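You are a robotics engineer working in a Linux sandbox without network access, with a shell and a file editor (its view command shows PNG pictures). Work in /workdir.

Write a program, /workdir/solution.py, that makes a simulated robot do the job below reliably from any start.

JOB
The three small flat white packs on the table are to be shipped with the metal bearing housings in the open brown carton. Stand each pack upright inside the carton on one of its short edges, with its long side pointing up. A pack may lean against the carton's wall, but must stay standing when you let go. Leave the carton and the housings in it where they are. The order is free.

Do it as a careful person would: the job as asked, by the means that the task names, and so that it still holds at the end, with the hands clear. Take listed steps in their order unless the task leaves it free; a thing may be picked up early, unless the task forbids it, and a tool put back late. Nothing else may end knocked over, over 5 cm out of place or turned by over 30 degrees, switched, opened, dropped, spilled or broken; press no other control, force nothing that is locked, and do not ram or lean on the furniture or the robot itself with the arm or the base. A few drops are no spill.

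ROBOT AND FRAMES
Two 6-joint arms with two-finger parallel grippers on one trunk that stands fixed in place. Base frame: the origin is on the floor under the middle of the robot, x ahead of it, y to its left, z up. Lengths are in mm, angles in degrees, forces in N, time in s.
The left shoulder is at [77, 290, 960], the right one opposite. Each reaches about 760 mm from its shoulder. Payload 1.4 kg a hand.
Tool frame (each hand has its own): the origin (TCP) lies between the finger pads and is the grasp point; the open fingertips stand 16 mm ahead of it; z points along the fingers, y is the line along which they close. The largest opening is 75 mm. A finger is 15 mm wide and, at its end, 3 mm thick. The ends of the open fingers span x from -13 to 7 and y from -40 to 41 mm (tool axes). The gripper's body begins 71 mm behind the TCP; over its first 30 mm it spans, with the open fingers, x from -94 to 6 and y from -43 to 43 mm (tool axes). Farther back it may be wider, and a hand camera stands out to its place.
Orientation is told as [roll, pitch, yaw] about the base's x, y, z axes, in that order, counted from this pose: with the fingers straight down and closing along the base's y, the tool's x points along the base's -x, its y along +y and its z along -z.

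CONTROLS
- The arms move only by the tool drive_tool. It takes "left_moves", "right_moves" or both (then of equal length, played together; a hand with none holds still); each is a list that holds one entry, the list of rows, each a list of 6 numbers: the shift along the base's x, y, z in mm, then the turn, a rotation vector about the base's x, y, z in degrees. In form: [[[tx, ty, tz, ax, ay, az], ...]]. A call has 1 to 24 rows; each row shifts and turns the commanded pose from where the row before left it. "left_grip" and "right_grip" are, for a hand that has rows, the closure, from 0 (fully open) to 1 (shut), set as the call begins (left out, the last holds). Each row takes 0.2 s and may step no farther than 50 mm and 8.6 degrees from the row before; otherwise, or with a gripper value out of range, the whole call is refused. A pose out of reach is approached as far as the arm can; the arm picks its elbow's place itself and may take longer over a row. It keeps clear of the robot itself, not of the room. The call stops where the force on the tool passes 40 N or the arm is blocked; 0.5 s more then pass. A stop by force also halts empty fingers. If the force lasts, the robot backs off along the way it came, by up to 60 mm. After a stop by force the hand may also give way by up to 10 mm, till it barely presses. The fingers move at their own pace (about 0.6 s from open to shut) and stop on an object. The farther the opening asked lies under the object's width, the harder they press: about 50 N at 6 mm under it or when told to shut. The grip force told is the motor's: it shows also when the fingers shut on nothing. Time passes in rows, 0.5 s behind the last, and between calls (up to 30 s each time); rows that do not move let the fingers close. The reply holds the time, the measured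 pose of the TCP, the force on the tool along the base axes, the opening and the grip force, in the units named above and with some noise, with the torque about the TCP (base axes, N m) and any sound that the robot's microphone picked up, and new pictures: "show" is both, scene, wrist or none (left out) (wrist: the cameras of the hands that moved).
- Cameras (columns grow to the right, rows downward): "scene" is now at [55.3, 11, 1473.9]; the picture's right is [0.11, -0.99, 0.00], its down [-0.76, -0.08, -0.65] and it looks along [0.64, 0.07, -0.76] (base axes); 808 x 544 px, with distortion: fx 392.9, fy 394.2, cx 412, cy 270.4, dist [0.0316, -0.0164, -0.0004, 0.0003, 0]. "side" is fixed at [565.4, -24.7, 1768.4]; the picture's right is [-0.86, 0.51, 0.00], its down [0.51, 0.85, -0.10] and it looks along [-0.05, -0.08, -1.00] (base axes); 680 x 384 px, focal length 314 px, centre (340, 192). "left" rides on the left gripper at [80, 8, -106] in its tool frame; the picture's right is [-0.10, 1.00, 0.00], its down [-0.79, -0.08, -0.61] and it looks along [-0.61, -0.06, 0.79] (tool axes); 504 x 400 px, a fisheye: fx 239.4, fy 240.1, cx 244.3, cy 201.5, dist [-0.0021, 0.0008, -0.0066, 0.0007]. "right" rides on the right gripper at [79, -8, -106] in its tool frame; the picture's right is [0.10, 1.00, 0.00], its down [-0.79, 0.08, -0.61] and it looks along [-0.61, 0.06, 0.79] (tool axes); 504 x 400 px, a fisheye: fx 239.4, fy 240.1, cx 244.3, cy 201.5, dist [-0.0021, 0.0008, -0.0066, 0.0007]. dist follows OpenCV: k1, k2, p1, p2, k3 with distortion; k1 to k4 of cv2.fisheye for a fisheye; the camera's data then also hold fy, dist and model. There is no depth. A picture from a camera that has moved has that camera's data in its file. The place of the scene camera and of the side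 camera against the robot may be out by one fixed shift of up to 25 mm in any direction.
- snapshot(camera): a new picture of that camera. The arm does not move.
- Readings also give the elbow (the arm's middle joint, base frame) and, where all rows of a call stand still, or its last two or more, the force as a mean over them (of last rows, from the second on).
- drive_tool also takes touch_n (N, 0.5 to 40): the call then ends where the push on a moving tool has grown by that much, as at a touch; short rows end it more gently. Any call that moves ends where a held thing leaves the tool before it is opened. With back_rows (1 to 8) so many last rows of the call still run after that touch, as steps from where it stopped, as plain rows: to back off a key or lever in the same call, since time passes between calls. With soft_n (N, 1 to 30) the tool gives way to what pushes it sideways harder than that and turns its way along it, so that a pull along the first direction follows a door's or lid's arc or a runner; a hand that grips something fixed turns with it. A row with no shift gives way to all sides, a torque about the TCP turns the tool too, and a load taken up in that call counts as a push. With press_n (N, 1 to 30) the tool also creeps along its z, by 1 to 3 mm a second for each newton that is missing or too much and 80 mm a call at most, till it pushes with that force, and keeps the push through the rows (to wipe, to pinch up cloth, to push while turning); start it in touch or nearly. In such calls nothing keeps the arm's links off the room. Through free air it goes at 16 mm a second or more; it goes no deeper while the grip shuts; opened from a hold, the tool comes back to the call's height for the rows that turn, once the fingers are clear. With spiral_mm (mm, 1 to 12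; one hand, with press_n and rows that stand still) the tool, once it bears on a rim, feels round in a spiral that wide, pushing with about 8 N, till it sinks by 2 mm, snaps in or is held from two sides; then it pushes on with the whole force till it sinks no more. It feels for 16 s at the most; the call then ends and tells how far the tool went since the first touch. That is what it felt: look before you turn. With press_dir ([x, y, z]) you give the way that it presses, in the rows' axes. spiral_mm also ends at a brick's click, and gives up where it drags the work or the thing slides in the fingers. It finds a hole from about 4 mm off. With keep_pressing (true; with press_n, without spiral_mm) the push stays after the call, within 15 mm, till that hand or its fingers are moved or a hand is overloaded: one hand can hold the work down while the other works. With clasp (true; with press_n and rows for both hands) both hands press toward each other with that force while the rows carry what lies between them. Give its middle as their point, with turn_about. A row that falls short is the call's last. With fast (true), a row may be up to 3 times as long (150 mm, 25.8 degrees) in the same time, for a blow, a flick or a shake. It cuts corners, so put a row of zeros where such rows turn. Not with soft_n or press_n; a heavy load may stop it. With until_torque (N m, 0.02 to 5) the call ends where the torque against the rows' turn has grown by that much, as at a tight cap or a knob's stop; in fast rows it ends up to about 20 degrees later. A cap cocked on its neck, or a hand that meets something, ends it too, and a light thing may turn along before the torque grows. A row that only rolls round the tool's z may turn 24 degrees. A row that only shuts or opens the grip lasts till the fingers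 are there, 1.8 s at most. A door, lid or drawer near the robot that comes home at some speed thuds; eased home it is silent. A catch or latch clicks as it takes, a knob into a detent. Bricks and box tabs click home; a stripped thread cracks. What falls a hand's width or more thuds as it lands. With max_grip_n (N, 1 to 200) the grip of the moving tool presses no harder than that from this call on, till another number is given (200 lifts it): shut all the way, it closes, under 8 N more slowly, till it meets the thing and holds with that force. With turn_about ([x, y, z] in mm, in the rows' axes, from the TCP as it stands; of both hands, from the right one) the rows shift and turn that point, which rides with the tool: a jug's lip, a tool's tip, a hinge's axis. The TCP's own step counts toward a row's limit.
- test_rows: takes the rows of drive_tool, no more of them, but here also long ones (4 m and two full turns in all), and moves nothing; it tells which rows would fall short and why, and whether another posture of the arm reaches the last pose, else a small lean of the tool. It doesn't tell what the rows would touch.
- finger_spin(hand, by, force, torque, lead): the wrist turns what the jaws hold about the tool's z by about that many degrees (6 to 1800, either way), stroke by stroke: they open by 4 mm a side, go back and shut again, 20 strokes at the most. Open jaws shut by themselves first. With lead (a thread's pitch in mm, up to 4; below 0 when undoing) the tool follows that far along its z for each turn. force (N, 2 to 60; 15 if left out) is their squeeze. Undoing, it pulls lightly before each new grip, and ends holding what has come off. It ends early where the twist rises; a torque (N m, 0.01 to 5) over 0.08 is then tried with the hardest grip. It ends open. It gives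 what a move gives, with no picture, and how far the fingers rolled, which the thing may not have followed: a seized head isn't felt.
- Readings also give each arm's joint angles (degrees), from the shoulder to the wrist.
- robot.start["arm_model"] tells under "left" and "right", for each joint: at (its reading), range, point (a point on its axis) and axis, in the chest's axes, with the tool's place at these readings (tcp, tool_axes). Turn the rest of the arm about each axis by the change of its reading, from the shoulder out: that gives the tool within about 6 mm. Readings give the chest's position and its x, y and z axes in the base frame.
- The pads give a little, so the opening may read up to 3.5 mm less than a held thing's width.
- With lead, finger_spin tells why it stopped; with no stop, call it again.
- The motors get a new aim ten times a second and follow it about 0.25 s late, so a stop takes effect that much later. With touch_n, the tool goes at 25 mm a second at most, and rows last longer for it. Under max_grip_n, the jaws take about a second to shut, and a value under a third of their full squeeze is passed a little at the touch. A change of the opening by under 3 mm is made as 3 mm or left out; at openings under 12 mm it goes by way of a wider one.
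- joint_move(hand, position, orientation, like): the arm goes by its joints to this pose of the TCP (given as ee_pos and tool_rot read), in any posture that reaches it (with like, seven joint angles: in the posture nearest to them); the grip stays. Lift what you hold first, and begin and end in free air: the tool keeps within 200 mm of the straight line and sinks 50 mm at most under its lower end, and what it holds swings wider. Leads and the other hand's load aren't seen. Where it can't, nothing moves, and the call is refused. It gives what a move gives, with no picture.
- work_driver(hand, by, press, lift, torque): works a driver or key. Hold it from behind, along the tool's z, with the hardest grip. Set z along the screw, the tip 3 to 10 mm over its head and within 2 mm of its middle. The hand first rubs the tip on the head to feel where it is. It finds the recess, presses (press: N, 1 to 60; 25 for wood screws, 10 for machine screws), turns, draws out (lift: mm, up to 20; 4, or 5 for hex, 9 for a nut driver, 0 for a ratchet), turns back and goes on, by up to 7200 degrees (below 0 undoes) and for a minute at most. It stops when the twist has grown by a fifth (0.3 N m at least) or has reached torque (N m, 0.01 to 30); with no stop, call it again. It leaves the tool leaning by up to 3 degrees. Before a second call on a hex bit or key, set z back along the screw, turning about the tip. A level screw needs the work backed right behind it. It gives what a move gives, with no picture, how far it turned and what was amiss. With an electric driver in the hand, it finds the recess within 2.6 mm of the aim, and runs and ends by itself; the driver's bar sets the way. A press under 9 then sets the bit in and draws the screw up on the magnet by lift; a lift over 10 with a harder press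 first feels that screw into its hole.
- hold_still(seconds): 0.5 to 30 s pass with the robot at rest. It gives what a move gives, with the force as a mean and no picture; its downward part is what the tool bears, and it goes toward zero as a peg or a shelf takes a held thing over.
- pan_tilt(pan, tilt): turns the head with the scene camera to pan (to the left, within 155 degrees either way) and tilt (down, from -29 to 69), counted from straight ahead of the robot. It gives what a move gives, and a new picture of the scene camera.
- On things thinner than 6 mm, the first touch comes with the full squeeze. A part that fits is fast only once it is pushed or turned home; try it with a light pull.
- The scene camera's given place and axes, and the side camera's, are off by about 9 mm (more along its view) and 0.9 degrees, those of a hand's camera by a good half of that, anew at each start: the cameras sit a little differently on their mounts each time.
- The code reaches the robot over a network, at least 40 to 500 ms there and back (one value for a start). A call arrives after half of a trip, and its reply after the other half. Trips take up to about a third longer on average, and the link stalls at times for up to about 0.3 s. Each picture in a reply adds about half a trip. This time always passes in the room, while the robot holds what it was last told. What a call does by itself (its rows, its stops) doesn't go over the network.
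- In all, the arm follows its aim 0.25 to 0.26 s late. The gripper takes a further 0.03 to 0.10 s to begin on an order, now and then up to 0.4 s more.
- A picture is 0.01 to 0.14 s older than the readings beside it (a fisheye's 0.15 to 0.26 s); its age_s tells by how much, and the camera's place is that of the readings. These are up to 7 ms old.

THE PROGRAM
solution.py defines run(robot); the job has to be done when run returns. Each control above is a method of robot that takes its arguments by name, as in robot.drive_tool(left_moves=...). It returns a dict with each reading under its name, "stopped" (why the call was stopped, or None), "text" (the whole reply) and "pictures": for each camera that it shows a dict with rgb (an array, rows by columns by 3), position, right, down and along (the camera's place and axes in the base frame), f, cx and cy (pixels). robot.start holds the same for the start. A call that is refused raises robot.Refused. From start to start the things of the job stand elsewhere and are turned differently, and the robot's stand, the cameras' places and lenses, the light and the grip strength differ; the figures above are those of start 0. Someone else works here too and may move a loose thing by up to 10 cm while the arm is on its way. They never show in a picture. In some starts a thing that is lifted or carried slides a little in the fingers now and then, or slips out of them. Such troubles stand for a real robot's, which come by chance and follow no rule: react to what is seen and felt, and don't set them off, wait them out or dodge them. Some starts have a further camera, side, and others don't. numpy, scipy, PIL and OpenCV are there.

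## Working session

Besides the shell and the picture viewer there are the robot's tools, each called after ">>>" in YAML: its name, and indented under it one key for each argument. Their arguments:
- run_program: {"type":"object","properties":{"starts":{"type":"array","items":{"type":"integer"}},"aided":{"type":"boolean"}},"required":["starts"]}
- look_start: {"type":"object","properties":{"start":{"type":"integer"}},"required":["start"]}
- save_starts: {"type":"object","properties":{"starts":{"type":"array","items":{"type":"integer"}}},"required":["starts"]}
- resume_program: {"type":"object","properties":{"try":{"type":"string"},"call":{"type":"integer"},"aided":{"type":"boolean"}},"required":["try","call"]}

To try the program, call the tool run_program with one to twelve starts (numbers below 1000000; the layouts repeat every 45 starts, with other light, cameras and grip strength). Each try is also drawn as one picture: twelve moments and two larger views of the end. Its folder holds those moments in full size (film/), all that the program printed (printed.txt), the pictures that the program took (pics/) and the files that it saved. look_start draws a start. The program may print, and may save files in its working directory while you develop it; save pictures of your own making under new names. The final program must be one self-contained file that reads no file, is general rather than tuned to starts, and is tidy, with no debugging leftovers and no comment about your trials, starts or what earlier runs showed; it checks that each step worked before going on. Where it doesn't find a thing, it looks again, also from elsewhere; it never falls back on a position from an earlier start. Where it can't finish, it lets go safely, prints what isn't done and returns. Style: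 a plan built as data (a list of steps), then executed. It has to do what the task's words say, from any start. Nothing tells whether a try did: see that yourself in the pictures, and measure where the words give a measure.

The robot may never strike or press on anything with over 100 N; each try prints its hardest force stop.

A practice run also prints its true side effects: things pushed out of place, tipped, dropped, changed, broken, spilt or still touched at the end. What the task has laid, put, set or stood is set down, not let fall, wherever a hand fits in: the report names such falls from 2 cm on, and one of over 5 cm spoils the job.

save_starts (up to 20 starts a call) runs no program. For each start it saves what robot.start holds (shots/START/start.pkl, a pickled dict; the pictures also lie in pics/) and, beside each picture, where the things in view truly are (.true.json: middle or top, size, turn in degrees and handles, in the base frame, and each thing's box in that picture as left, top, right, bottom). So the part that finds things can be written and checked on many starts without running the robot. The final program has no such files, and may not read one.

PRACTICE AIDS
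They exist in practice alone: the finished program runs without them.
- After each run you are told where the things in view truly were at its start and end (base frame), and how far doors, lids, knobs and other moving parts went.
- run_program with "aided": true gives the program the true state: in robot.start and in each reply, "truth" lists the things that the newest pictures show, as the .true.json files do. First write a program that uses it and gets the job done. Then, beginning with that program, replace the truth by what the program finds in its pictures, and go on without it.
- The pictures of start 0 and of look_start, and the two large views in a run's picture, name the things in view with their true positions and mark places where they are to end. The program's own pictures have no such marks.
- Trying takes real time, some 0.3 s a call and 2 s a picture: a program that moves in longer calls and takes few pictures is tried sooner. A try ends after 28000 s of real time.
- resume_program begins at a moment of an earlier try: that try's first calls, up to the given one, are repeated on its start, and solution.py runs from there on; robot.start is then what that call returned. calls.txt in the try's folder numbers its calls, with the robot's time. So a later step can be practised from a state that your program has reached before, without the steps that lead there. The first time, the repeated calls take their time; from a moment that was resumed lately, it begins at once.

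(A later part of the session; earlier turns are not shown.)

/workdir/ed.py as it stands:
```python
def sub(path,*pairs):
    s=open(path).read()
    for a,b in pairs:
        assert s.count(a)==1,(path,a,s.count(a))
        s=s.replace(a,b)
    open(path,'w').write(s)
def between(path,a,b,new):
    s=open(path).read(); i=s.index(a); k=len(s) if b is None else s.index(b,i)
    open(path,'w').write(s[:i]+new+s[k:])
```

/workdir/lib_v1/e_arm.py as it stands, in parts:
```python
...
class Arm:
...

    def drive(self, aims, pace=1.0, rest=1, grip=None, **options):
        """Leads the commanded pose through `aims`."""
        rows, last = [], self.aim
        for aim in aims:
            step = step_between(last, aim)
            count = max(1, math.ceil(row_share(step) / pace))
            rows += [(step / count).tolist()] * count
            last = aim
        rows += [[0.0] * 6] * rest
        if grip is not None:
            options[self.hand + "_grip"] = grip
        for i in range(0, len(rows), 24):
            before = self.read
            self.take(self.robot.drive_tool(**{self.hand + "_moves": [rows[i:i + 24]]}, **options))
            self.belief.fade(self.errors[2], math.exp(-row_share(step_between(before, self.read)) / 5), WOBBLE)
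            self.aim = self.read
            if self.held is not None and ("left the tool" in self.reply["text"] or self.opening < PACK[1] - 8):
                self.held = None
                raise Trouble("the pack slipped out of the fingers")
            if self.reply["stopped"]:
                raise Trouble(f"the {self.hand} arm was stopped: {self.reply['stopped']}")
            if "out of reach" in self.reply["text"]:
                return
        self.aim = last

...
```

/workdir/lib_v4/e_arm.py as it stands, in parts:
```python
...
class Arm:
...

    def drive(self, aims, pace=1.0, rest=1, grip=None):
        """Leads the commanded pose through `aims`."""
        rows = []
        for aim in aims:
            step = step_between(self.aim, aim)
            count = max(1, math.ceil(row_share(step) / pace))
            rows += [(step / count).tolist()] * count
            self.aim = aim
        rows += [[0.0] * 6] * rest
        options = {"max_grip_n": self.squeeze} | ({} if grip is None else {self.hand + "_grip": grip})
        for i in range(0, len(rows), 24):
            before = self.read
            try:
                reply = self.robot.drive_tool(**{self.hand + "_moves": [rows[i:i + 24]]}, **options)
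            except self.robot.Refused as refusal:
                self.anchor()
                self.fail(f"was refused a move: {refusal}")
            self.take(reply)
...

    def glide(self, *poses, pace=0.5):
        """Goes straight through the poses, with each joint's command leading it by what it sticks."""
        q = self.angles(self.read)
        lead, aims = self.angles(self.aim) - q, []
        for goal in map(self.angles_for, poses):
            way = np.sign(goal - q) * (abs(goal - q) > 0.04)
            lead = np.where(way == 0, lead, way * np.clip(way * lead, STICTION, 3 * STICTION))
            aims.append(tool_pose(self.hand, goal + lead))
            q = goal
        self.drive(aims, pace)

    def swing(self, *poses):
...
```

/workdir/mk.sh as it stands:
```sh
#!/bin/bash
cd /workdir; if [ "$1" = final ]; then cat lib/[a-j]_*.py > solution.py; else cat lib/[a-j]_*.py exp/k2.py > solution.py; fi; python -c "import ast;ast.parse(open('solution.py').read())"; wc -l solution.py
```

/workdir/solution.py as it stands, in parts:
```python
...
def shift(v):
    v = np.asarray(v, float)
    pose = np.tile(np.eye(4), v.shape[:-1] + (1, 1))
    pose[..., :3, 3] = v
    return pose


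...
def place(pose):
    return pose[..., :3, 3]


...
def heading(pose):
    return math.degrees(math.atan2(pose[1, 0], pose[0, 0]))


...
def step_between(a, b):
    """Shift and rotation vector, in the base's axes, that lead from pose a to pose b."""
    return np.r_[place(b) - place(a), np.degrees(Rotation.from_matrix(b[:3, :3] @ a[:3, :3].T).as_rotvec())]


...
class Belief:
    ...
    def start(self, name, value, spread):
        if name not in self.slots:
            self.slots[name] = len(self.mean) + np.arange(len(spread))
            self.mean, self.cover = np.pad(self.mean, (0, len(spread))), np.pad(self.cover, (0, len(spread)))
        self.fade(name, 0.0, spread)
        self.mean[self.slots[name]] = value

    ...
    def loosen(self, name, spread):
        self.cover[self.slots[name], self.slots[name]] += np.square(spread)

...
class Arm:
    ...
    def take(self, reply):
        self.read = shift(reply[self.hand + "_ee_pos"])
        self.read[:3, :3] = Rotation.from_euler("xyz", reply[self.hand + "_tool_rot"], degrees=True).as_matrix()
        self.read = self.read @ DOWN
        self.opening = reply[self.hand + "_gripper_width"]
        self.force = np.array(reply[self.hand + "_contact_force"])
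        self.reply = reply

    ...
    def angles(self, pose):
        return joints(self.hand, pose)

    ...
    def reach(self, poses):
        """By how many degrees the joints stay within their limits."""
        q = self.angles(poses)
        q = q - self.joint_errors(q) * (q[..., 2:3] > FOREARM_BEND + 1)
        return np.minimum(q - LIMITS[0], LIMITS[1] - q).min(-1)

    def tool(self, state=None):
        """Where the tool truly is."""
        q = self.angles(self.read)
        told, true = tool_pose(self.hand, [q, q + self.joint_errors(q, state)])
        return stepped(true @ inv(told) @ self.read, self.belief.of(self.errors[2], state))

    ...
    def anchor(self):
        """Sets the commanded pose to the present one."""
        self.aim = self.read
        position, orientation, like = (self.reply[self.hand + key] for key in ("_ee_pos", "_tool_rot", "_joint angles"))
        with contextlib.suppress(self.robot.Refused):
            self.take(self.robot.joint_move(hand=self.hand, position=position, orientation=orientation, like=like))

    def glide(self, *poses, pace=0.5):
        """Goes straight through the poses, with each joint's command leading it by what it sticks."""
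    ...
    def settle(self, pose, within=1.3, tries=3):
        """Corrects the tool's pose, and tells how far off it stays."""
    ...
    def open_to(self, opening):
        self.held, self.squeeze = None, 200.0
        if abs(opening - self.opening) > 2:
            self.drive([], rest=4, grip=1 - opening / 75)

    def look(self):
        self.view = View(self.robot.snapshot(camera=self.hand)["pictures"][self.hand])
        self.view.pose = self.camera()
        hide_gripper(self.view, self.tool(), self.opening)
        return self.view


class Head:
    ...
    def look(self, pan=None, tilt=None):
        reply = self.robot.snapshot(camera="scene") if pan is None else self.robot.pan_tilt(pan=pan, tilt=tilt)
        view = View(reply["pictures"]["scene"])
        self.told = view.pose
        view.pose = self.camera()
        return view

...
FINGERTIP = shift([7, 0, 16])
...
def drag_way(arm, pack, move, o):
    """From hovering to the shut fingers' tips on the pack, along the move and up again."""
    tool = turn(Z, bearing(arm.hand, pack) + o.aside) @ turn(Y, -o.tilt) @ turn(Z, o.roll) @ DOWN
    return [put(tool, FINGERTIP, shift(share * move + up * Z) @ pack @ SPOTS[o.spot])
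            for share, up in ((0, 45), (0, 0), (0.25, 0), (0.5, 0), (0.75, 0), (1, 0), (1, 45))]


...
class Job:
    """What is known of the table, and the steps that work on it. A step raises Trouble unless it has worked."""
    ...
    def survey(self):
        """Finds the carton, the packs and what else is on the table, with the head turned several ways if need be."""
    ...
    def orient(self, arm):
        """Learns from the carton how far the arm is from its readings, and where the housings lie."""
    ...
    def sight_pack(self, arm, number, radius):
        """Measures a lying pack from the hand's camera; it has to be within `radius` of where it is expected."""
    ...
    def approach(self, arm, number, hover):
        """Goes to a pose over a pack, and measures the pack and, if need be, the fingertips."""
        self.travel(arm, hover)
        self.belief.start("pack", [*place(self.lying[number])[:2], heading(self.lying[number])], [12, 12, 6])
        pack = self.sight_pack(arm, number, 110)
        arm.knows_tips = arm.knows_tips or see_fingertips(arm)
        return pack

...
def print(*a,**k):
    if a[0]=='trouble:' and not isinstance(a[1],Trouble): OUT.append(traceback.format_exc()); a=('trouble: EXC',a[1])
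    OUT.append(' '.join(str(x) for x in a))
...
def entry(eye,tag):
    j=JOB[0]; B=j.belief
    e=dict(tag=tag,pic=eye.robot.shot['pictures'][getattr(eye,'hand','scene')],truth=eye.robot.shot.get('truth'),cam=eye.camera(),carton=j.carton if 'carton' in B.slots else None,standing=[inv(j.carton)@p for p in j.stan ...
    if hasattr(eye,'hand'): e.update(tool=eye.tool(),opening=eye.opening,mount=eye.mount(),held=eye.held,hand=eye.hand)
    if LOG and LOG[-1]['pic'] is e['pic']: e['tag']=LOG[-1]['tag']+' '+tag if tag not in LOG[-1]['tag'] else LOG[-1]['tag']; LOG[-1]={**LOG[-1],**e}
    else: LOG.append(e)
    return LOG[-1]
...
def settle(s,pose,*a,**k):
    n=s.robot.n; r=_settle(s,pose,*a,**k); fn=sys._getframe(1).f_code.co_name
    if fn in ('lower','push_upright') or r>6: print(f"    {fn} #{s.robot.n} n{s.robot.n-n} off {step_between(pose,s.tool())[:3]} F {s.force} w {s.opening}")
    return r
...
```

```bash
cd /workdir; grep -n "press_n" -r lib_v* exp src 2>/dev/null | cut -c1-190 | head; for s in 61 84 68 71 76 45 75; do echo == $s; grep -A4 "plan_drag" runs/026_start$s/log.txt | grep "plan_drag\|\] pack\|drag #" | sed 's/est(c).*true-est/te/; s/plan_drag cost=[0-9.]* //' | cut -c1-130; done; echo; grep -c "left the tool" runs/0[12]*/log.txt | grep -v ":0"; ls -d runs/0[12]*/log.txt | wc -l
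```

```text
exp/e9.py:14:    go('press3',[Z6]*3,press_n=3,press_dir=[0,0,-1])
exp/e9.py:15:    go('pback20',[[-2.5,0,0,0,0,0]]*8,press_n=3,press_dir=[0,0,-1])
exp/e9.py:16:    go('ptwist',[[0,0,0,0,0,-3]]*8,press_n=3,press_dir=[0,0,-1],turn_about=[6,0,-16])
exp/e9.py:17:    go('pback20',[[-2.5,0,0,0,0,0]]*8,press_n=6,press_dir=[0,0,-1])
exp/drag1.py:21:            kw=dict(press_n=2,press_dir=[0,0,-1])
== 61
   move=[-231.8  -62.1    0. ] arm=left press=(cost=3.0 aside=0.0 tilt=22.0 roll=-105.0 spot=0.0)
  [17] pack 1.00 [667.1 238.   95.2] te [ 2.6 -6.7  0. ] tilt 0
  [18] pack 1.00 [448.6 164.1  94.2] te [4.4 1.8 0. ] tilt 0
  [19] pack 1.00 [447.1 163.7  94.5] te [6.6 3.  0. ] tilt 0
   move=[-300.    0.    0.] arm=left press=(cost=8.0 aside=-15.0 tilt=49.0 roll=-90.0 spot=0.0)
  [28] pack 0.99 [755.  141.7  88.9] te [-3.1 -3.6  0. ] tilt 0
  [29] pack 0.00 [450.  135.8  88.9] te [144.8 -33.6   0. ] tilt 0
   move=[-120.    0.    0.] arm=right press=(cost=6.0 aside=15.0 tilt=40.0 roll=90.0 spot=0.0)
  [31] pack 0.99 [601.  130.4  83.1] te [-1.7  2.9  0. ] tilt 0
  [32] pack 1.00 [489.9 130.5  82.6] te [0.4 0.7 0. ] tilt 0
  [33] pack 1.00 [489.5 130.1  82.6] te [0.9 1.1 0. ] tilt 0
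== 84
   move=[  0. 200.   0.] arm=left press=(cost=17.4 aside=15.0 tilt=28.0 roll=90.0 spot=1.0)
  [36] pack 0.85 [667.8 185.8  32.4] te [-1.8 -2.6  0. ] tilt 0
  [37] pack 1.00 [669.  382.3  35.8] te [ 0.5 -3.4  0. ] tilt 0
  [38] pack 1.00 [666.3 384.3  36.1] te [-1.2 -6.4  0. ] tilt 0
== 68
   move=[-70.  121.2   0. ] arm=right press=(cost=0.2 aside=0.0 tilt=10.0 roll=0.0 spot=0.0)
  [8] pack 1.00 [ 537.9 -193.9   75.5] te [2.6 0.5 0. ] tilt 0
  [9] pack 1.00 [480.3 -70.8  75.9] te [ 2.1 -1.   0. ] tilt 0
  [10] pack 1.00 [477.9 -71.5  76.2] te [ 4.1 -2.7  0. ] tilt 0
   move=[-130.   225.2    0. ] arm=right press=(cost=5.8 aside=0.0 tilt=31.0 roll=105.0 spot=0.0)
  [20] pack 1.00 [ 697.6 -344.7   45.1] te [2.6 1.1 0. ] tilt 0
    drag #103 n3 off [ 3.4 -4.8 11.6] F [0.3 3.5 5.2] w 0.0
  [21] pack 1.00 [ 574.  -114.4   46.8] te [ 3.1 -1.2  0. ] tilt 0
== 71
   move=[-280.    0.    0.] arm=left press=(cost=6.0 aside=-15.0 tilt=40.0 roll=-90.0 spot=0.0)
  [28] pack 1.00 [732.3 223.1  91.9] te [ 4.4 -1.5  0. ] tilt 0
  [29] pack 1.00 [466.9 217.8  91.3] te [7.9 3.3 0. ] tilt 0
  [30] pack 1.00 [466.2 217.4  90.8] te [8.5 3.8 0. ] tilt 0
== 76
   move=[-121.2  -70.     0. ] arm=left press=(cost=3.3 aside=0.0 tilt=25.0 roll=-105.0 spot=0.0)
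  [18] pack 1.00 [654.6 247.8   6. ] te [ 5.5 18.5  0. ] tilt 0
   move=[-127.3 -127.3    0. ] arm=left press=(cost=2.4 aside=0.0 tilt=16.0 roll=-105.0 spot=0.0)
  [20] pack 1.00 [651.2 262.7   5.9] te [0.7 3.8 0. ] tilt 0
  [21] pack 1.00 [531.6 138.3   3.7] te [ 2.1 -0.3  0. ] tilt 0
  [22] pack 1.00 [529.2 139.8   4.5] te [ 3.1 -3.5  0. ] tilt 0
   move=[-280.    0.    0.] arm=left press=(cost=7.3 aside=-15.0 tilt=46.0 roll=-90.0 spot=0.0)
  [32] pack 0.99 [763.6 170.2  87.7] te [0.7 6.1 0. ] tilt 0
  [33] pack 0.00 [475.4 179.1  87.7] te [ 233.9 -145.9    0. ] tilt 0
   move=[-260.    0.    0.] arm=left press=(cost=7.0 aside=0.0 tilt=46.0 roll=90.0 spot=0.0)
  [35] pack 1.00 [754.1 172.6  87.6] te [-0.7  4.1  0. ] tilt 0
  [36] pack 0.00 [483.  175.8  87.6] te [ 204.4 -124.6    0. ] tilt 0
   move=[-240.    0.    0.] arm=left press=(cost=6.2 aside=0.0 tilt=46.0 roll=-45.0 spot=0.0)
  [38] pack 1.00 [723.9 172.4  87.2] te [0.3 3.5 0. ] tilt 0
  [39] pack 0.00 [479.6 174.6  87.2] te [ 207.9 -125.4    0. ] tilt 0
   move=[-240.    0.    0.] arm=left press=(cost=8.4 aside=0.0 tilt=46.0 roll=45.0 spot=0.0)
  [41] pack 1.00 [724.7 174.   87.4] te [-1.3  2.4  0. ] tilt 0
  [42] pack 0.00 [475.2 174.4  87.4] te [ 211.8 -127.6    0. ] tilt 0
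   move=[-240.    0.    0.] arm=left press=(cost=10.3 aside=30.0 tilt=43.0 roll=60.0 spot=0.0)
  [44] pack 1.00 [724.8 171.3  87.1] te [0.1 4.6 0. ] tilt 0
  [45] pack 0.00 [477.3 174.2  87.1] te [ 215.4 -131.1    0. ] tilt 0
   move=[-260.    0.    0.] arm=left press=(cost=12.7 aside=-45.0 tilt=49.0 roll=-75.0 spot=0.0)
  [47] pack 1.00 [732.1 172.9  87.2] te [-1.5  2.3  0. ] tilt 0
  [48] pack 1.00 [472.1 172.3  86.9] te [ 0.1 -0.2  0. ] tilt 0
  [49] pack 1.00 [473.5 169.2  87.4] te [0.7 3.4 0. ] tilt 0
== 45
   move=[-180.    0.    0.] arm=left press=(cost=4.8 aside=0.0 tilt=40.0 roll=45.0 spot=0.0)
  [20] pack 1.00 [687.5 146.7  55.9] te [1.  2.8 0. ] tilt 0
  [21] pack 1.00 [521.3 148.8  54.1] te [1.7 3.2 0. ] tilt 0
  [22] pack 1.00 [521.7 147.7  54.9] te [1.  4.3 0. ] tilt 0
   move=[-251.1  -67.3    0. ] arm=left press=(cost=2.4 aside=0.0 tilt=31.0 roll=0.0 spot=0.0)
  [30] pack 1.00 [652.3 246.2 110.4] te [0.7 1.9 0. ] tilt 0
  [31] pack 1.00 [419.5 181.  111.5] te [0.3 1.8 0. ] tilt 0
  [32] pack 1.00 [421.8 179.6 111.7] te [-2.4  2.9  0. ] tilt 0
== 75
   move=[-280.    0.    0.] arm=left press=(cost=4.9 aside=-15.0 tilt=34.0 roll=-90.0 spot=0.0)
  [23] pack 0.99 [717.  209.   90.5] te [ 0.7 -1.8  0. ] tilt 0
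  [24] pack 1.00 [446.9 203.1  88.8] te [ 3.1 -1.9  0. ] tilt 0
  [25] pack 1.00 [451.1 200.3  88.4] te [-1.6  0.4  0. ] tilt 0

runs/020_start7/log.txt:1
runs/022_start68/log.txt:2
runs/026_start45/log.txt:1
runs/026_start56/log.txt:3
26
```

```bash
cd /workdir; cat exp/drag1.py; ls runs | tail -22 | tr '\n' ' '; cat runs/023_start61/log.txt | grep -v "carton\|tips" | cut -c1-170 | head -60
```

```text
np.set_printoptions(precision=1,suppress=True,linewidth=200)
def run(robot):
    job=Job(robot); job.survey(); arm=job.arms['left']; job.orient(arm)
    n=max(job.lying,key=lambda n:job.lying[n][0,3])
    for mode in ('pos','force'):
        move=np.array([-150.,-85,0]); press=types.SimpleNamespace(aside=-15,tilt=46,roll=-90)
        pack=job.approach(arm,n,drag_way(arm,job.lying[n],move,press)[0]); arm.open_to(0)
        way=drag_way(arm,pack,move,press); print(mode,place(pack))
        for up in (22,3):
            arm.glide(shift(up*Z)@way[1]); arm.settle(shift(up*Z)@way[1],2)
        def rep(t):
            r=robot.snapshot(camera='scene'); p=min((x for x in r['truth'] if x['name']=='blister pack'),key=lambda x:np.linalg.norm(x['centre']-place(arm.tool())))
            print(t,place(arm.tool()@FINGERTIP),'aim-read',place(arm.aim)-place(arm.read),'F',arm.force,p['centre'])
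        rep('above')
        if mode=='pos':
            arm.drive([shift(-10*Z)@arm.aim],pace=0.1); rep('down')
            for k in range(5): arm.drive([shift(move/5)@arm.aim],pace=0.14); rep(k)
        else:
            kw=dict(press_n=2,press_dir=[0,0,-1])
            arm.take(robot.drive_tool(left_moves=[[[0]*6]*10],**kw)); rep('down')
            for k in range(5): arm.take(robot.drive_tool(left_moves=[[[*(move/25),0,0,0]]*5],**kw)); rep(k)
            print(arm.reply['text'][-200:]); arm.anchor()
        arm.glide(shift(50*Z)@arm.tool()); arm.open_to(75)
        job.survey(); n=max(job.lying,key=lambda n:job.lying[n][0,3])
020_start16 020_start17 020_start24 020_start7 021_start16 022_start51 022_start52 022_start61 022_start67 022_start68 022_start84 023_start61 024_start61 025_start113 026_start45 026_start56 026_start61 026_start68 026_start71 026_start75 026_start76 026_start84   housings [(-61, 26), (-60, -34), (2, 26), (10, -32), (71, -31)]
TRY 52 0 11 [-15.2 -15.2 -15.2 -15.2 -15.2   2.   -2. ]
TRY 52 0 22 [-15.2 -15.2 -15.2 -15.2 -15.2   2.   -2. ]
TRY 46 0 11 [-15.2 -15.2 -15.2 -15.2 -15.2 -15.2 -15.2]
TRY 52 90 11 [ 9.1  7.7 13.7 18.7 23.  26.9 27.7]
  [4] pack 0.00 [768.1 145.7  91.4] est(c) [165.7 182.8   8. ] true-est [ 1.4 25.   0. ] tilt 0
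Traceback (most recent call last):
  File "solution.py", line 1848, in run
    try: _run(spy)
         ~~~~^^^^^
  File "solution.py", line 1871, in _run
    arm.open_to(75); pack=job.approach(arm,n,way[0]); truth(); arm.open_to(0); way=drag_way(arm,pack,move,o)
                          ~~~~~~~~~~~~^^^^^^^^^^^^^^
  File "solution.py", line 1437, in approach
    pack = self.sight_pack(arm, number, 110)
  File "solution.py", line 1429, in sight_pack
    arm.fail("does not see the pack where it was")
    ~~~~~~~~^^^^^^^^^^^^^^^^^^^^^^^^^^^^^^^^^^^^^^
  File "solution.py", line 578, in fail
    raise Trouble(f"the {self.hand} hand {how}")
<run_path>.Trouble: the left hand does not see the pack where it was

trouble: CRASH
done []
```

```bash
cd /workdir; cat > exp/drag2.py <<'EOF'

def _run(robot):
    job=Job(robot); job.survey(); arm=job.arms['left']; job.orient(arm); job.survey()
    n=max(job.lying,key=lambda k:place(job.lying[k])[0]*(place(job.lying[k])[1]>0))
    def st(tag):
        arm.look(); ps=[t for t in robot.shot['truth'] if t['name']=='blister pack']; p=min(ps,key=lambda t:np.linalg.norm(np.array(t['centre'])-place(job.lying[n])))
        tip=place(arm.tool()@FINGERTIP); print(f"Q  {tag} tip {tip} a-r {step_between(arm.read,arm.aim)[:3]} dq {arm.angles(arm.aim)-arm.angles(arm.read)} F {arm.force} T {p['centre']}")
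        entry(arm,tag)
    for aside,tilt,roll,mode,v in ((-15,46,-90,'pos',11),(0,46,45,'pos',17),(0,46,45,'force',2),(0,46,45,'force',6),(-15,46,-90,'force',2)):
        o=types.SimpleNamespace(aside=aside,tilt=tilt,roll=roll,spot=0); move=np.array([-40.,0,0])
        way=drag_way(arm,job.lying[n],move,o); print('Q TRY',aside,tilt,roll,mode,v,arm.reach(np.array(way)).min())
        if arm.reach(np.array(way)).min()<0: continue
        arm.open_to(75); pack=job.approach(arm,n,way[0]); arm.open_to(0); way=drag_way(arm,pack,move,o); print('Q pack est',place(pack))
        for up in (22,3):
            arm.glide(shift(up*Z)@way[1]); arm.settle(shift(up*Z)@way[1],2)
        st('up3')
        if mode=='pos':
            pr=shift(-v*Z)@way[1:-1]
            arm.glide(pr[0],pace=0.1); st('press')
            for p in pr[1:]: arm.glide(p,pace=0.14); st('drag')
        else:
            kw=dict(press_n=v,press_dir=[0,0,-1])
            arm.take(robot.drive_tool(left_moves=[[[0]*6]*10],**kw)); st('press')
            for k in range(2): arm.take(robot.drive_tool(left_moves=[[[*(move/8),0,0,0]]*4],**kw)); st('drag')
            print('Q',arm.reply['text'][-160:].replace('\n',' ')); arm.anchor()
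        arm.glide(way[-1]); arm.open_to(75); job.belief.loosen('pack',[10,10,5]); job.sight_pack(arm,n,60)
EOF
./mk.sh; cat exp/drag2.py >> solution.py
```

```text
1895 solution.py
```

>>> run_program:
  starts: [56]
  aided: true

```text
start 56: the program ran to its end; ended at 71 s after 57 calls; force stops 0; side effects: none; picture: runs/027_start56/film.png
truly, at the start (base frame, mm): blister pack middle [636.0, -196.0, 758.0], turned 88.0 degrees; housing carton top [568.0, -21.0, 753.0], turned 20.0 degrees; blister pack middle [760.0, 200.0, 758.0], turned -90.0 degrees; blister pack middle [578.0, 175.0, 758.0], turned 30.0 degrees; bearing in the bearing housing middle [499.0, -17.0, 776.0], slid to 0.0 (shut 0.0, open 7.0); bearing housing middle [499.0, -17.0, 763.0], turned 20.0 degrees; roll of hazard tape middle [565.0, 375.0, 774.0], turned -90.0 degrees; bearing in the bearing housing middle [555.0, 3.0, 776.0], slid to 0.0 (shut 0.0, open 7.0); bearing housing middle [555.0, 3.0, 763.0], turned 20.0 degrees; open carton middle [568.0, -21.0, 806.0], turned 20.0 degrees; bearing in the bearing housing middle [512.0, -68.0, 776.0], slid to 0.0 (shut 0.0, open 7.0); bearing housing middle [512.0, -68.0, 763.0], turned 18.0 degrees; bearing in the bearing housing middle [618.0, 29.0, 776.0], slid to 0.0 (shut 0.0, open 7.0); bearing housing middle [618.0, 29.0, 763.0], turned 19.0 degrees; bearing in the bearing housing middle [580.0, -46.0, 776.0], slid to 0.0 (shut 0.0, open 7.0); bearing housing middle [580.0, -46.0, 763.0], turned 20.0 degrees
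truly, at the end (base frame, mm): blister pack middle [636.0, -196.0, 758.0], turned 88.0 degrees; housing carton top [568.0, -21.0, 753.0], turned 20.0 degrees; blister pack middle [734.0, 202.0, 758.0], turned -95.0 degrees; blister pack middle [578.0, 175.0, 758.0], turned 30.0 degrees; bearing in the bearing housing middle [618.0, 29.0, 776.0], slid to 0.0 (shut 0.0, open 7.0); bearing housing middle [618.0, 29.0, 763.0], turned 19.0 degrees; roll of hazard tape middle [565.0, 375.0, 774.0], turned -90.0 degrees; bearing in the bearing housing middle [637.0, -26.0, 776.0], slid to 0.0 (shut 0.0, open 7.0); bearing housing middle [637.0, -26.0, 763.0], turned 21.0 degrees; bearing in the bearing housing middle [555.0, 3.0, 776.0], slid to 0.0 (shut 0.0, open 7.0); bearing housing middle [555.0, 3.0, 763.0], turned 20.0 degrees; open carton middle [568.0, -21.0, 806.0], turned 20.0 degrees; bearing in the bearing housing middle [580.0, -46.0, 776.0], slid to 0.0 (shut 0.0, open 7.0); bearing housing middle [580.0, -46.0, 763.0], turned 20.0 degrees; bearing in the bearing housing middle [499.0, -17.0, 776.0], slid to 0.0 (shut 0.0, open 7.0); bearing housing middle [499.0, -17.0, 763.0], turned 20.0 degrees
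truly, parts that move: bearing in the bearing housing slides from 0 (shut) to 7 (open) mm: 0 at the start, 0 to 0 on the way, 0 at the end
done []
```

```bash
cd /workdir; grep "^Q\|TEXT\|Trouble" runs/027_start56/log.txt | cut -c1-200
```

```text
Q TRY -15 46 -90 pos 11 19.625024404662113
Q pack est [756.9 196.8 758. ]
Q  up3 tip [755.5 196.9 767.8] a-r [ -2.1   2.  -13.1] dq [-0.2  1.6 -1.   0.7 -0.2 -0.1] F [-1.4  0.2  2.4] T [760.0, 200.0, 758.0]
Q  press tip [764.2 196.7 766. ] a-r [ -6.3   3.2 -20.1] dq [-0.1  1.6 -0.2  0.7  0.1  0.2] F [-0.9 -0.1  3. ] T [762.0, 200.0, 758.0]
Q  drag tip [754.4 193.2 766.4] a-r [-6.9 -0.7 -7.1] dq [ 0.1 -0.3  0.6  1.6 -0.2  0.3] F [ 5.4 -1.2  0.4] T [760.0, 200.0, 758.0]
Q  drag tip [743.9 194.8 766.3] a-r [-7.4  0.2 -8.6] dq [ 0.1 -0.   0.3  2.2  0.1  0.4] F [ 7.7 -0.8  0. ] T [755.0, 200.0, 758.0]
Q  drag tip [734.7 194.1 766.2] a-r [-7.3 -1.4 -7. ] dq [ 0.1 -0.3  0.6  1.7 -0.4  0.4] F [ 6.8 -0.6 -1. ] T [753.0, 199.0, 758.0]
Q  drag tip [716.2 196.8 755.9] a-r [-0.3 -1.4  1.4] dq [ 0.1 -0.2 -0.3  0.8 -0.3  0.3] F [-0.9  0.9  0.2] T [753.0, 199.0, 758.0]
Q TRY 0 46 45 pos 17 -15.23921488820876
Q TRY 0 46 45 force 2 -15.23921488820876
Q TRY 0 46 45 force 6 -15.23921488820876
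Q TRY -15 46 -90 force 2 19.187306459708907
Q pack est [749.1 195.9 758. ]
Q  up3 tip [749.2 197.1 767.8] a-r [ 2.   0.7 -4.6] dq [-0.2  1.1 -1.1 -0.2 -0.4 -0.1] F [-7.4  1.2  2.5] T [753.0, 199.0, 758.0]
Q  press tip [757.8 195.3 765.3] a-r [-6.1  2.3 -1.8] dq [-0.2 -0.7 -0.1  3.2 -0.3 -0.1] F [-5.6  0.8  3.6] T [753.0, 199.0, 758.0]
Q  drag tip [750.8 194.4 764.8] a-r [ 1.4  3.2 -1.4] dq [-0.4  2.2 -9.7 13.7 -0.3 -0.1] F [11.6 -1.7  0. ] T [746.0, 200.0, 758.0]
Q  drag tip [737.8 195.3 762.8] a-r [14.7  2.4  0.4] dq [ -0.5   5.1 -18.1  21.3  -0.3  -0.1] F [ 3.  -0.7  2. ] T [734.0, 202.0, 758.0]
Q l's z of: [10.0, -220.0] chest position: [-0.2, 0.0, 960.0] chest axes: [[1.0, 0.0, 0.0001], [0.0, 1.0, 0.0], [-0.0001, 0.0, 1.0]] head pan, tilt: [-15.4, 50.6]
```

```bash
cd /workdir; cat > /tmp/e6.py <<'EOF'
from ed import *
sub('lib/e_arm.py',("def drive(self, aims, pace=1.0, rest=1, grip=None):","def drive(self, aims, pace=1.0, rest=1, grip=None, **options):"),
("""        options = {"max_grip_n": self.squeeze} | ({} if""","""        options |= {"max_grip_n": self.squeeze} | ({} if"""),
("def glide(self, *poses, pace=0.5):","def glide(self, *poses, pace=0.5, **options):"),
("        self.drive(aims, pace)\n","        self.drive(aims, pace, **options)\n"))
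EOF
python /tmp/e6.py
cat > exp/drag2.py <<'EOF'

def _run(robot):
    job=Job(robot); job.survey(); arm=job.arms['left']; job.orient(arm); job.survey()
    n=max(job.lying,key=lambda k:place(job.lying[k])[0]*(place(job.lying[k])[1]>0))
    def st(tag):
        arm.look(); ps=[t for t in robot.shot['truth'] if t['name']=='blister pack']; p=min(ps,key=lambda t:np.linalg.norm(np.array(t['centre'])-place(arm.tool())))
        tip=place(arm.tool()@FINGERTIP); print(f"Q  {tag} tip {tip} turn {step_between(way[1],arm.tool())[3:]} F {arm.force} T {p['centre']} {p['yaw']}")
        entry(arm,tag)
    k=round(robot.start['left_ee_pos'][0]*10)
    mode,v=VARIANT
    for aside,tilt,roll,length in ((-15,46,-90,-40),(0,46,45,-40),(-15,46,-90,60),(0,46,90,-200)):
        o=types.SimpleNamespace(aside=aside,tilt=tilt,roll=roll,spot=0); move=np.array([length,0,0.])
        way=drag_way(arm,job.lying[n],move,o); print('Q TRY',aside,tilt,roll,mode,v,length,arm.reach(np.array(way)).min())
        if arm.reach(np.array(way)).min()<0: continue
        arm.open_to(75); pack=job.approach(arm,n,way[0]); arm.open_to(0); way=drag_way(arm,pack,move,o); print('Q pack est',place(pack))
        for up in (22,3):
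            arm.glide(shift(up*Z)@way[1]); arm.settle(shift(up*Z)@way[1],2)
        st('up3')
        if mode=='pos':
            pr=shift(-v*Z)@way[1:-1]
            arm.glide(pr[0],pace=0.1); st('press'); start=arm.tool()
            for p in (pr[1:3],pr[3:]): arm.glide(*p,pace=0.14); st('drag')
            end=arm.tool(); arm.glide(way[-1])
        else:
            kw=dict(press_n=v,press_dir=[0,0,-1],keep_pressing=True)
            arm.drive([],rest=10,**kw); st('press'); start=arm.tool()
            for p in (way[2:4],way[4:6]): arm.glide(*p,pace=0.14,**kw); st('drag')
            end=arm.tool(); arm.drive([shift(45*Z)@arm.aim]); st('up'); print('Q  a-r',step_between(arm.read,arm.aim)); arm.anchor(); arm.glide(way[-1])
        job.lying[n]=shift((place(end)-place(start))*[1,1,0])@pack
        arm.open_to(75); job.belief.start("pack", [*place(job.lying[n])[:2], heading(pack)], [12, 12, 6]); job.sight_pack(arm,n,60); print('Q  after',place(job.lying[n]))
EOF
./mk.sh; cat exp/drag2.py >> solution.py; echo "VARIANT=('force',2)" >> solution.py
```

```text
1895 solution.py
```

>>> run_program:
  starts: [56]
  aided: true

```text
start 56: the program ran to its end; ended at 130 s after 92 calls; force stops 0; side effects: none; picture: runs/028_start56/film.png
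truly, at the start (base frame, mm): blister pack middle [636.0, -196.0, 758.0], turned 88.0 degrees; housing carton top [568.0, -21.0, 753.0], turned 20.0 degrees; blister pack middle [760.0, 200.0, 758.0], turned -90.0 degrees; blister pack middle [578.0, 175.0, 758.0], turned 30.0 degrees; bearing in the bearing housing middle [499.0, -17.0, 776.0], slid to 0.0 (shut 0.0, open 7.0); bearing housing middle [499.0, -17.0, 763.0], turned 20.0 degrees; roll of hazard tape middle [565.0, 375.0, 774.0], turned -90.0 degrees; bearing in the bearing housing middle [555.0, 3.0, 776.0], slid to 0.0 (shut 0.0, open 7.0); bearing housing middle [555.0, 3.0, 763.0], turned 20.0 degrees; open carton middle [568.0, -21.0, 806.0], turned 20.0 degrees; bearing in the bearing housing middle [512.0, -68.0, 776.0], slid to 0.0 (shut 0.0, open 7.0); bearing housing middle [512.0, -68.0, 763.0], turned 18.0 degrees; bearing in the bearing housing middle [618.0, 29.0, 776.0], slid to 0.0 (shut 0.0, open 7.0); bearing housing middle [618.0, 29.0, 763.0], turned 19.0 degrees; bearing in the bearing housing middle [580.0, -46.0, 776.0], slid to 0.0 (shut 0.0, open 7.0); bearing housing middle [580.0, -46.0, 763.0], turned 20.0 degrees
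truly, at the end (base frame, mm): blister pack middle [636.0, -196.0, 758.0], turned 88.0 degrees; housing carton top [568.0, -21.0, 753.0], turned 20.0 degrees; blister pack middle [612.0, 203.0, 758.0], turned -83.0 degrees; blister pack middle [552.0, 173.0, 758.0], turned 21.0 degrees; roll of hazard tape middle [565.0, 375.0, 774.0], turned -90.0 degrees; bearing in the bearing housing middle [618.0, 29.0, 776.0], slid to 0.0 (shut 0.0, open 7.0); bearing housing middle [618.0, 29.0, 763.0], turned 19.0 degrees; bearing in the bearing housing middle [555.0, 3.0, 776.0], slid to 0.0 (shut 0.0, open 7.0); bearing housing middle [555.0, 3.0, 763.0], turned 20.0 degrees; open carton middle [568.0, -21.0, 806.0], turned 20.0 degrees; bearing in the bearing housing middle [637.0, -26.0, 776.0], slid to 0.0 (shut 0.0, open 7.0); bearing housing middle [637.0, -26.0, 763.0], turned 21.0 degrees; bearing in the bearing housing middle [499.0, -17.0, 776.0], slid to 0.0 (shut 0.0, open 7.0); bearing housing middle [499.0, -17.0, 763.0], turned 20.0 degrees; bearing in the bearing housing middle [580.0, -46.0, 776.0], slid to 0.0 (shut 0.0, open 7.0); bearing housing middle [580.0, -46.0, 763.0], turned 20.0 degrees
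truly, parts that move: bearing in the bearing housing slides from 0 (shut) to 7 (open) mm: 0 at the start, 0 to 0 on the way, 0 at the end
trouble: CRASH
done []
```

```bash
cd /workdir; grep "^Q\|TEXT\|Trouble" runs/028_start56/log.txt | cut -c1-200; echo "VARIANT=('pos',26)" >> solution.py
```

```text
Q TRY -15 46 -90 force 2 -40 15.65750861119809
Q pack est [758.1 210.8 758. ]
Q  up3 tip [758.3 211.1 768.3] turn [ 0.1 -0.1 -0.1] F [-4.1  0.4  1.8] T [760.0, 200.0, 758.0] -90.0
Q  press tip [767.2 210.  765.4] turn [-0.2 -2.6 -0.2] F [-7.9  0.6  3.7] T [761.0, 200.0, 758.0] -90.0
Q  drag tip [758. 208. 765.] turn [-0.6 -6.1 -0.1] F [5.4 0.3 1.9] T [751.0, 201.0, 758.0] -90.0
Q  drag tip [745.7 208.  763. ] turn [-1.2 -8.7  0.1] F [ 5.1 -0.7  1.8] T [741.0, 202.0, 758.0] -90.0
Q  up tip [724.9 211.  765.3] turn [-0.5 -2.6  0.2] F [ 5.9  0.3 -2.5] T [722.0, 205.0, 758.0] -91.0
Q  a-r [-6.9 -1.7 56.   0.2  2.   0.2]
Q  after [716.8 211.9 758. ]
Q TRY 0 46 45 force 2 -40 22.012894442888502
Q pack est [715.2 212.  758. ]
Q  up3 tip [714.5 210.1 768.6] turn [ 0.1 -0.  -0.6] F [-11.1   1.5   1.9] T [722.0, 205.0, 758.0] -91.0
Q  press tip [726.3 209.  765.6] turn [-0.3 -2.9 -0.7] F [-0.6  0.6  2.9] T [722.0, 205.0, 758.0] -91.0
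Q  drag tip [717.6 208.6 764.4] turn [-1.  -6.1  0.1] F [4.6 0.2 2.2] T [722.0, 205.0, 758.0] -91.0
Q  drag tip [707.4 209.1 762.7] turn [-1.2 -9.1  0.2] F [ 5.6 -0.3  1.6] T [720.0, 205.0, 758.0] -91.0
Q  up tip [677.4 212.2 762.2] turn [-0.4 -1.4  0.3] F [ 4.9 -1.  -0.7] T [713.0, 205.0, 758.0] -90.0
Q  a-r [-1.9 -1.2 58.1  0.6  0.6  0.1]
Q  after [704.6 210.4 758. ]
Q TRY -15 46 -90 force 2 60 13.230595357041523
Q pack est [706.5 211.6 758. ]
Q  up3 tip [706.3 212.1 770.1] turn [-0.  -0.1  0.1] F [1.3 0.9 1.1] T [713.0, 205.0, 758.0] -90.0
Q  press tip [713.8 211.2 765.9] turn [-0.4 -2.5  0.1] F [-4.8 -0.3  4. ] T [713.0, 205.0, 758.0] -90.0
Q  drag tip [748.  209.5 766.5] turn [-0.3 -3.2 -0.5] F [-7.2  0.8  4.3] T [723.0, 204.0, 758.0] -86.0
Q  drag tip [780.4 209.  767.7] turn [-0.5 -4.  -0.4] F [ 1.2 -0.4  3.6] T [754.0, 203.0, 759.0] -85.0
Q  up tip [764.8 211.3 769.2] turn [ 0.1  0.1 -0.4] F [ 0.2  0.  -2.2] T [745.0, 205.0, 758.0] -86.0
Q  a-r [-1.   2.5 35.3  0.   1.   0.2]
Q  after [742.3 214.1 758. ]
Q TRY 0 46 90 force 2 -200 22.09275199396201
Q pack est [738.5 209.1 758. ]
Q  up3 tip [737.2 209.8 767.9] turn [ 0.1 -0.1 -0.2] F [-7.3  0.3  3. ] T [746.0, 205.0, 758.0] -86.0
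Q  press tip [747.6 208.8 765.9] turn [-0.1 -2.8 -0.2] F [-5.1 -0.2  3.6] T [747.0, 204.0, 758.0] -87.0
Q  drag tip [681.8 206.8 763.1] turn [ -1.6 -12.5   0.8] F [2.2 0.6 5.3] T [689.0, 204.0, 758.0] -85.0
    TEXT 90 stopped in row 17 (left hand): the arm was blocked (hand on something outside); the commanded pose is now the measured o [601.1, 208.8, 783.8] [-69.4, 2.5, 83.9] [0.1, -0.7, 0.2]
    raise Trouble(f"the {self.hand} hand {how}")
<run_path>.Trouble: the left hand was stopped: stopped in row 17 (left hand): the arm was blocked (hand on something outside); the commanded pose is now the measured one
```

>>> run_program:
  starts: [56]
  aided: true

```text
start 56: the program ran to its end; ended at 102 s after 72 calls; force stops 0; side effects: blister is still touched; picture: runs/029_start56/film.png
truly, at the start (base frame, mm): blister pack middle [636.0, -196.0, 758.0], turned 88.0 degrees; housing carton top [568.0, -21.0, 753.0], turned 20.0 degrees; blister pack middle [760.0, 200.0, 758.0], turned -90.0 degrees; blister pack middle [578.0, 175.0, 758.0], turned 30.0 degrees; bearing in the bearing housing middle [499.0, -17.0, 776.0], slid to 0.0 (shut 0.0, open 7.0); bearing housing middle [499.0, -17.0, 763.0], turned 20.0 degrees; roll of hazard tape middle [565.0, 375.0, 774.0], turned -90.0 degrees; bearing in the bearing housing middle [555.0, 3.0, 776.0], slid to 0.0 (shut 0.0, open 7.0); bearing housing middle [555.0, 3.0, 763.0], turned 20.0 degrees; open carton middle [568.0, -21.0, 806.0], turned 20.0 degrees; bearing in the bearing housing middle [512.0, -68.0, 776.0], slid to 0.0 (shut 0.0, open 7.0); bearing housing middle [512.0, -68.0, 763.0], turned 18.0 degrees; bearing in the bearing housing middle [618.0, 29.0, 776.0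], slid to 0.0 (shut 0.0, open 7.0); bearing housing middle [618.0, 29.0, 763.0], turned 19.0 degrees; bearing in the bearing housing middle [580.0, -46.0, 776.0], slid to 0.0 (shut 0.0, open 7.0); bearing housing middle [580.0, -46.0, 763.0], turned 20.0 degrees
truly, at the end (base frame, mm): blister pack middle [636.0, -196.0, 758.0], turned 88.0 degrees; housing carton top [568.0, -21.0, 753.0], turned 20.0 degrees; blister pack middle [769.0, 203.0, 758.0], turned -92.0 degrees; blister pack middle [578.0, 175.0, 758.0], turned 30.0 degrees; bearing in the bearing housing middle [618.0, 29.0, 776.0], slid to 0.0 (shut 0.0, open 7.0); bearing housing middle [618.0, 29.0, 763.0], turned 19.0 degrees; roll of hazard tape middle [565.0, 375.0, 774.0], turned -90.0 degrees; bearing in the bearing housing middle [637.0, -26.0, 776.0], slid to 0.0 (shut 0.0, open 7.0); bearing housing middle [637.0, -26.0, 763.0], turned 21.0 degrees; bearing in the bearing housing middle [555.0, 3.0, 776.0], slid to 0.0 (shut 0.0, open 7.0); bearing housing middle [555.0, 3.0, 763.0], turned 20.0 degrees; open carton middle [568.0, -21.0, 806.0], turned 20.0 degrees; bearing in the bearing housing middle [580.0, -46.0, 776.0], slid to 0.0 (shut 0.0, open 7.0); bearing housing middle [580.0, -46.0, 763.0], turned 20.0 degrees; bearing in the bearing housing middle [499.0, -17.0, 776.0], slid to 0.0 (shut 0.0, open 7.0); bearing housing middle [499.0, -17.0, 763.0], turned 20.0 degrees
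truly, parts that move: bearing in the bearing housing slides from 0 (shut) to 7 (open) mm: 0 at the start, 0 to 0 on the way, 0 at the end
done []
```

```bash
cd /workdir; grep "^Q\|TEXT\|Trouble" runs/029_start56/log.txt | cut -c1-200
```

```text
Q TRY -15 46 -90 pos 26 -40 18.114316629533604
Q pack est [756.2 195.7 758. ]
Q  up3 tip [755.9 196.7 767.3] turn [ 0.1 -0.  -0. ] F [ 3.4 -0.3 -3. ] T [760.0, 200.0, 758.0] -90.0
Q  press tip [767.9 191.7 765.3] turn [-0.6 -3.3 -0.1] F [-7.5  2.3  3.7] T [762.0, 200.0, 758.0] -90.0
Q  drag tip [752.7 194.  766. ] turn [-0.6 -5.   0.1] F [ 7.2 -0.5  0. ] T [746.0, 202.0, 758.0] -90.0
Q  drag tip [732.9 193.2 765.5] turn [-0.5 -5.2  0.2] F [ 6.7 -0.1  0.3] T [727.0, 201.0, 758.0] -91.0
Q  after [715.8 201.7 758. ]
Q TRY 0 46 45 pos 26 -40 22.864410455686738
Q pack est [714.4 199.3 758. ]
Q  up3 tip [714.1 199.3 769. ] turn [0.2 0.2 0.1] F [1.1 0.7 2. ] T [719.0, 202.0, 758.0] -93.0
Q  press tip [729.  198.6 764.5] turn [-1.  -4.   0.1] F [-4.7  1.6  5.4] T [719.0, 202.0, 758.0] -93.0
Q  drag tip [713.7 196.3 765.3] turn [-1.1 -4.9  0.2] F [ 5.2 -1.5  1.8] T [719.0, 202.0, 758.0] -93.0
Q  drag tip [694.5 197.4 765.3] turn [-1.1 -5.3  0.5] F [5.6 0.  1.8] T [719.0, 202.0, 758.0] -93.0
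Q  after [714.1 198.2 758. ]
Q TRY -15 46 -90 pos 26 60 2.7099057365099597
Q pack est [715.7 203.  758. ]
Q  up3 tip [716.8 203.3 770.1] turn [ 0.1 -0.5 -0.1] F [-1.9 -0.1  1.1] T [719.0, 202.0, 758.0] -93.0
Q  press tip [730.4 200.1 765.3] turn [-1.  -3.9  0.1] F [-6.2  1.   3.9] T [721.0, 202.0, 758.0] -93.0
Q  drag tip [760.8 198.4 765.4] turn [-0.4 -4.4 -0.4] F [ 3.1 -1.3  2.7] T [751.0, 199.0, 758.0] -92.0
Q  drag tip [789.9 200.1 764.9] turn [-0.8 -4.1 -0.3] F [-10.4   0.7   5. ] T [779.0, 201.0, 758.0] -92.0
Q  after [766.1 201.7 758. ]
Q TRY 0 46 90 pos 26 -200 -0.13885722888292662
```

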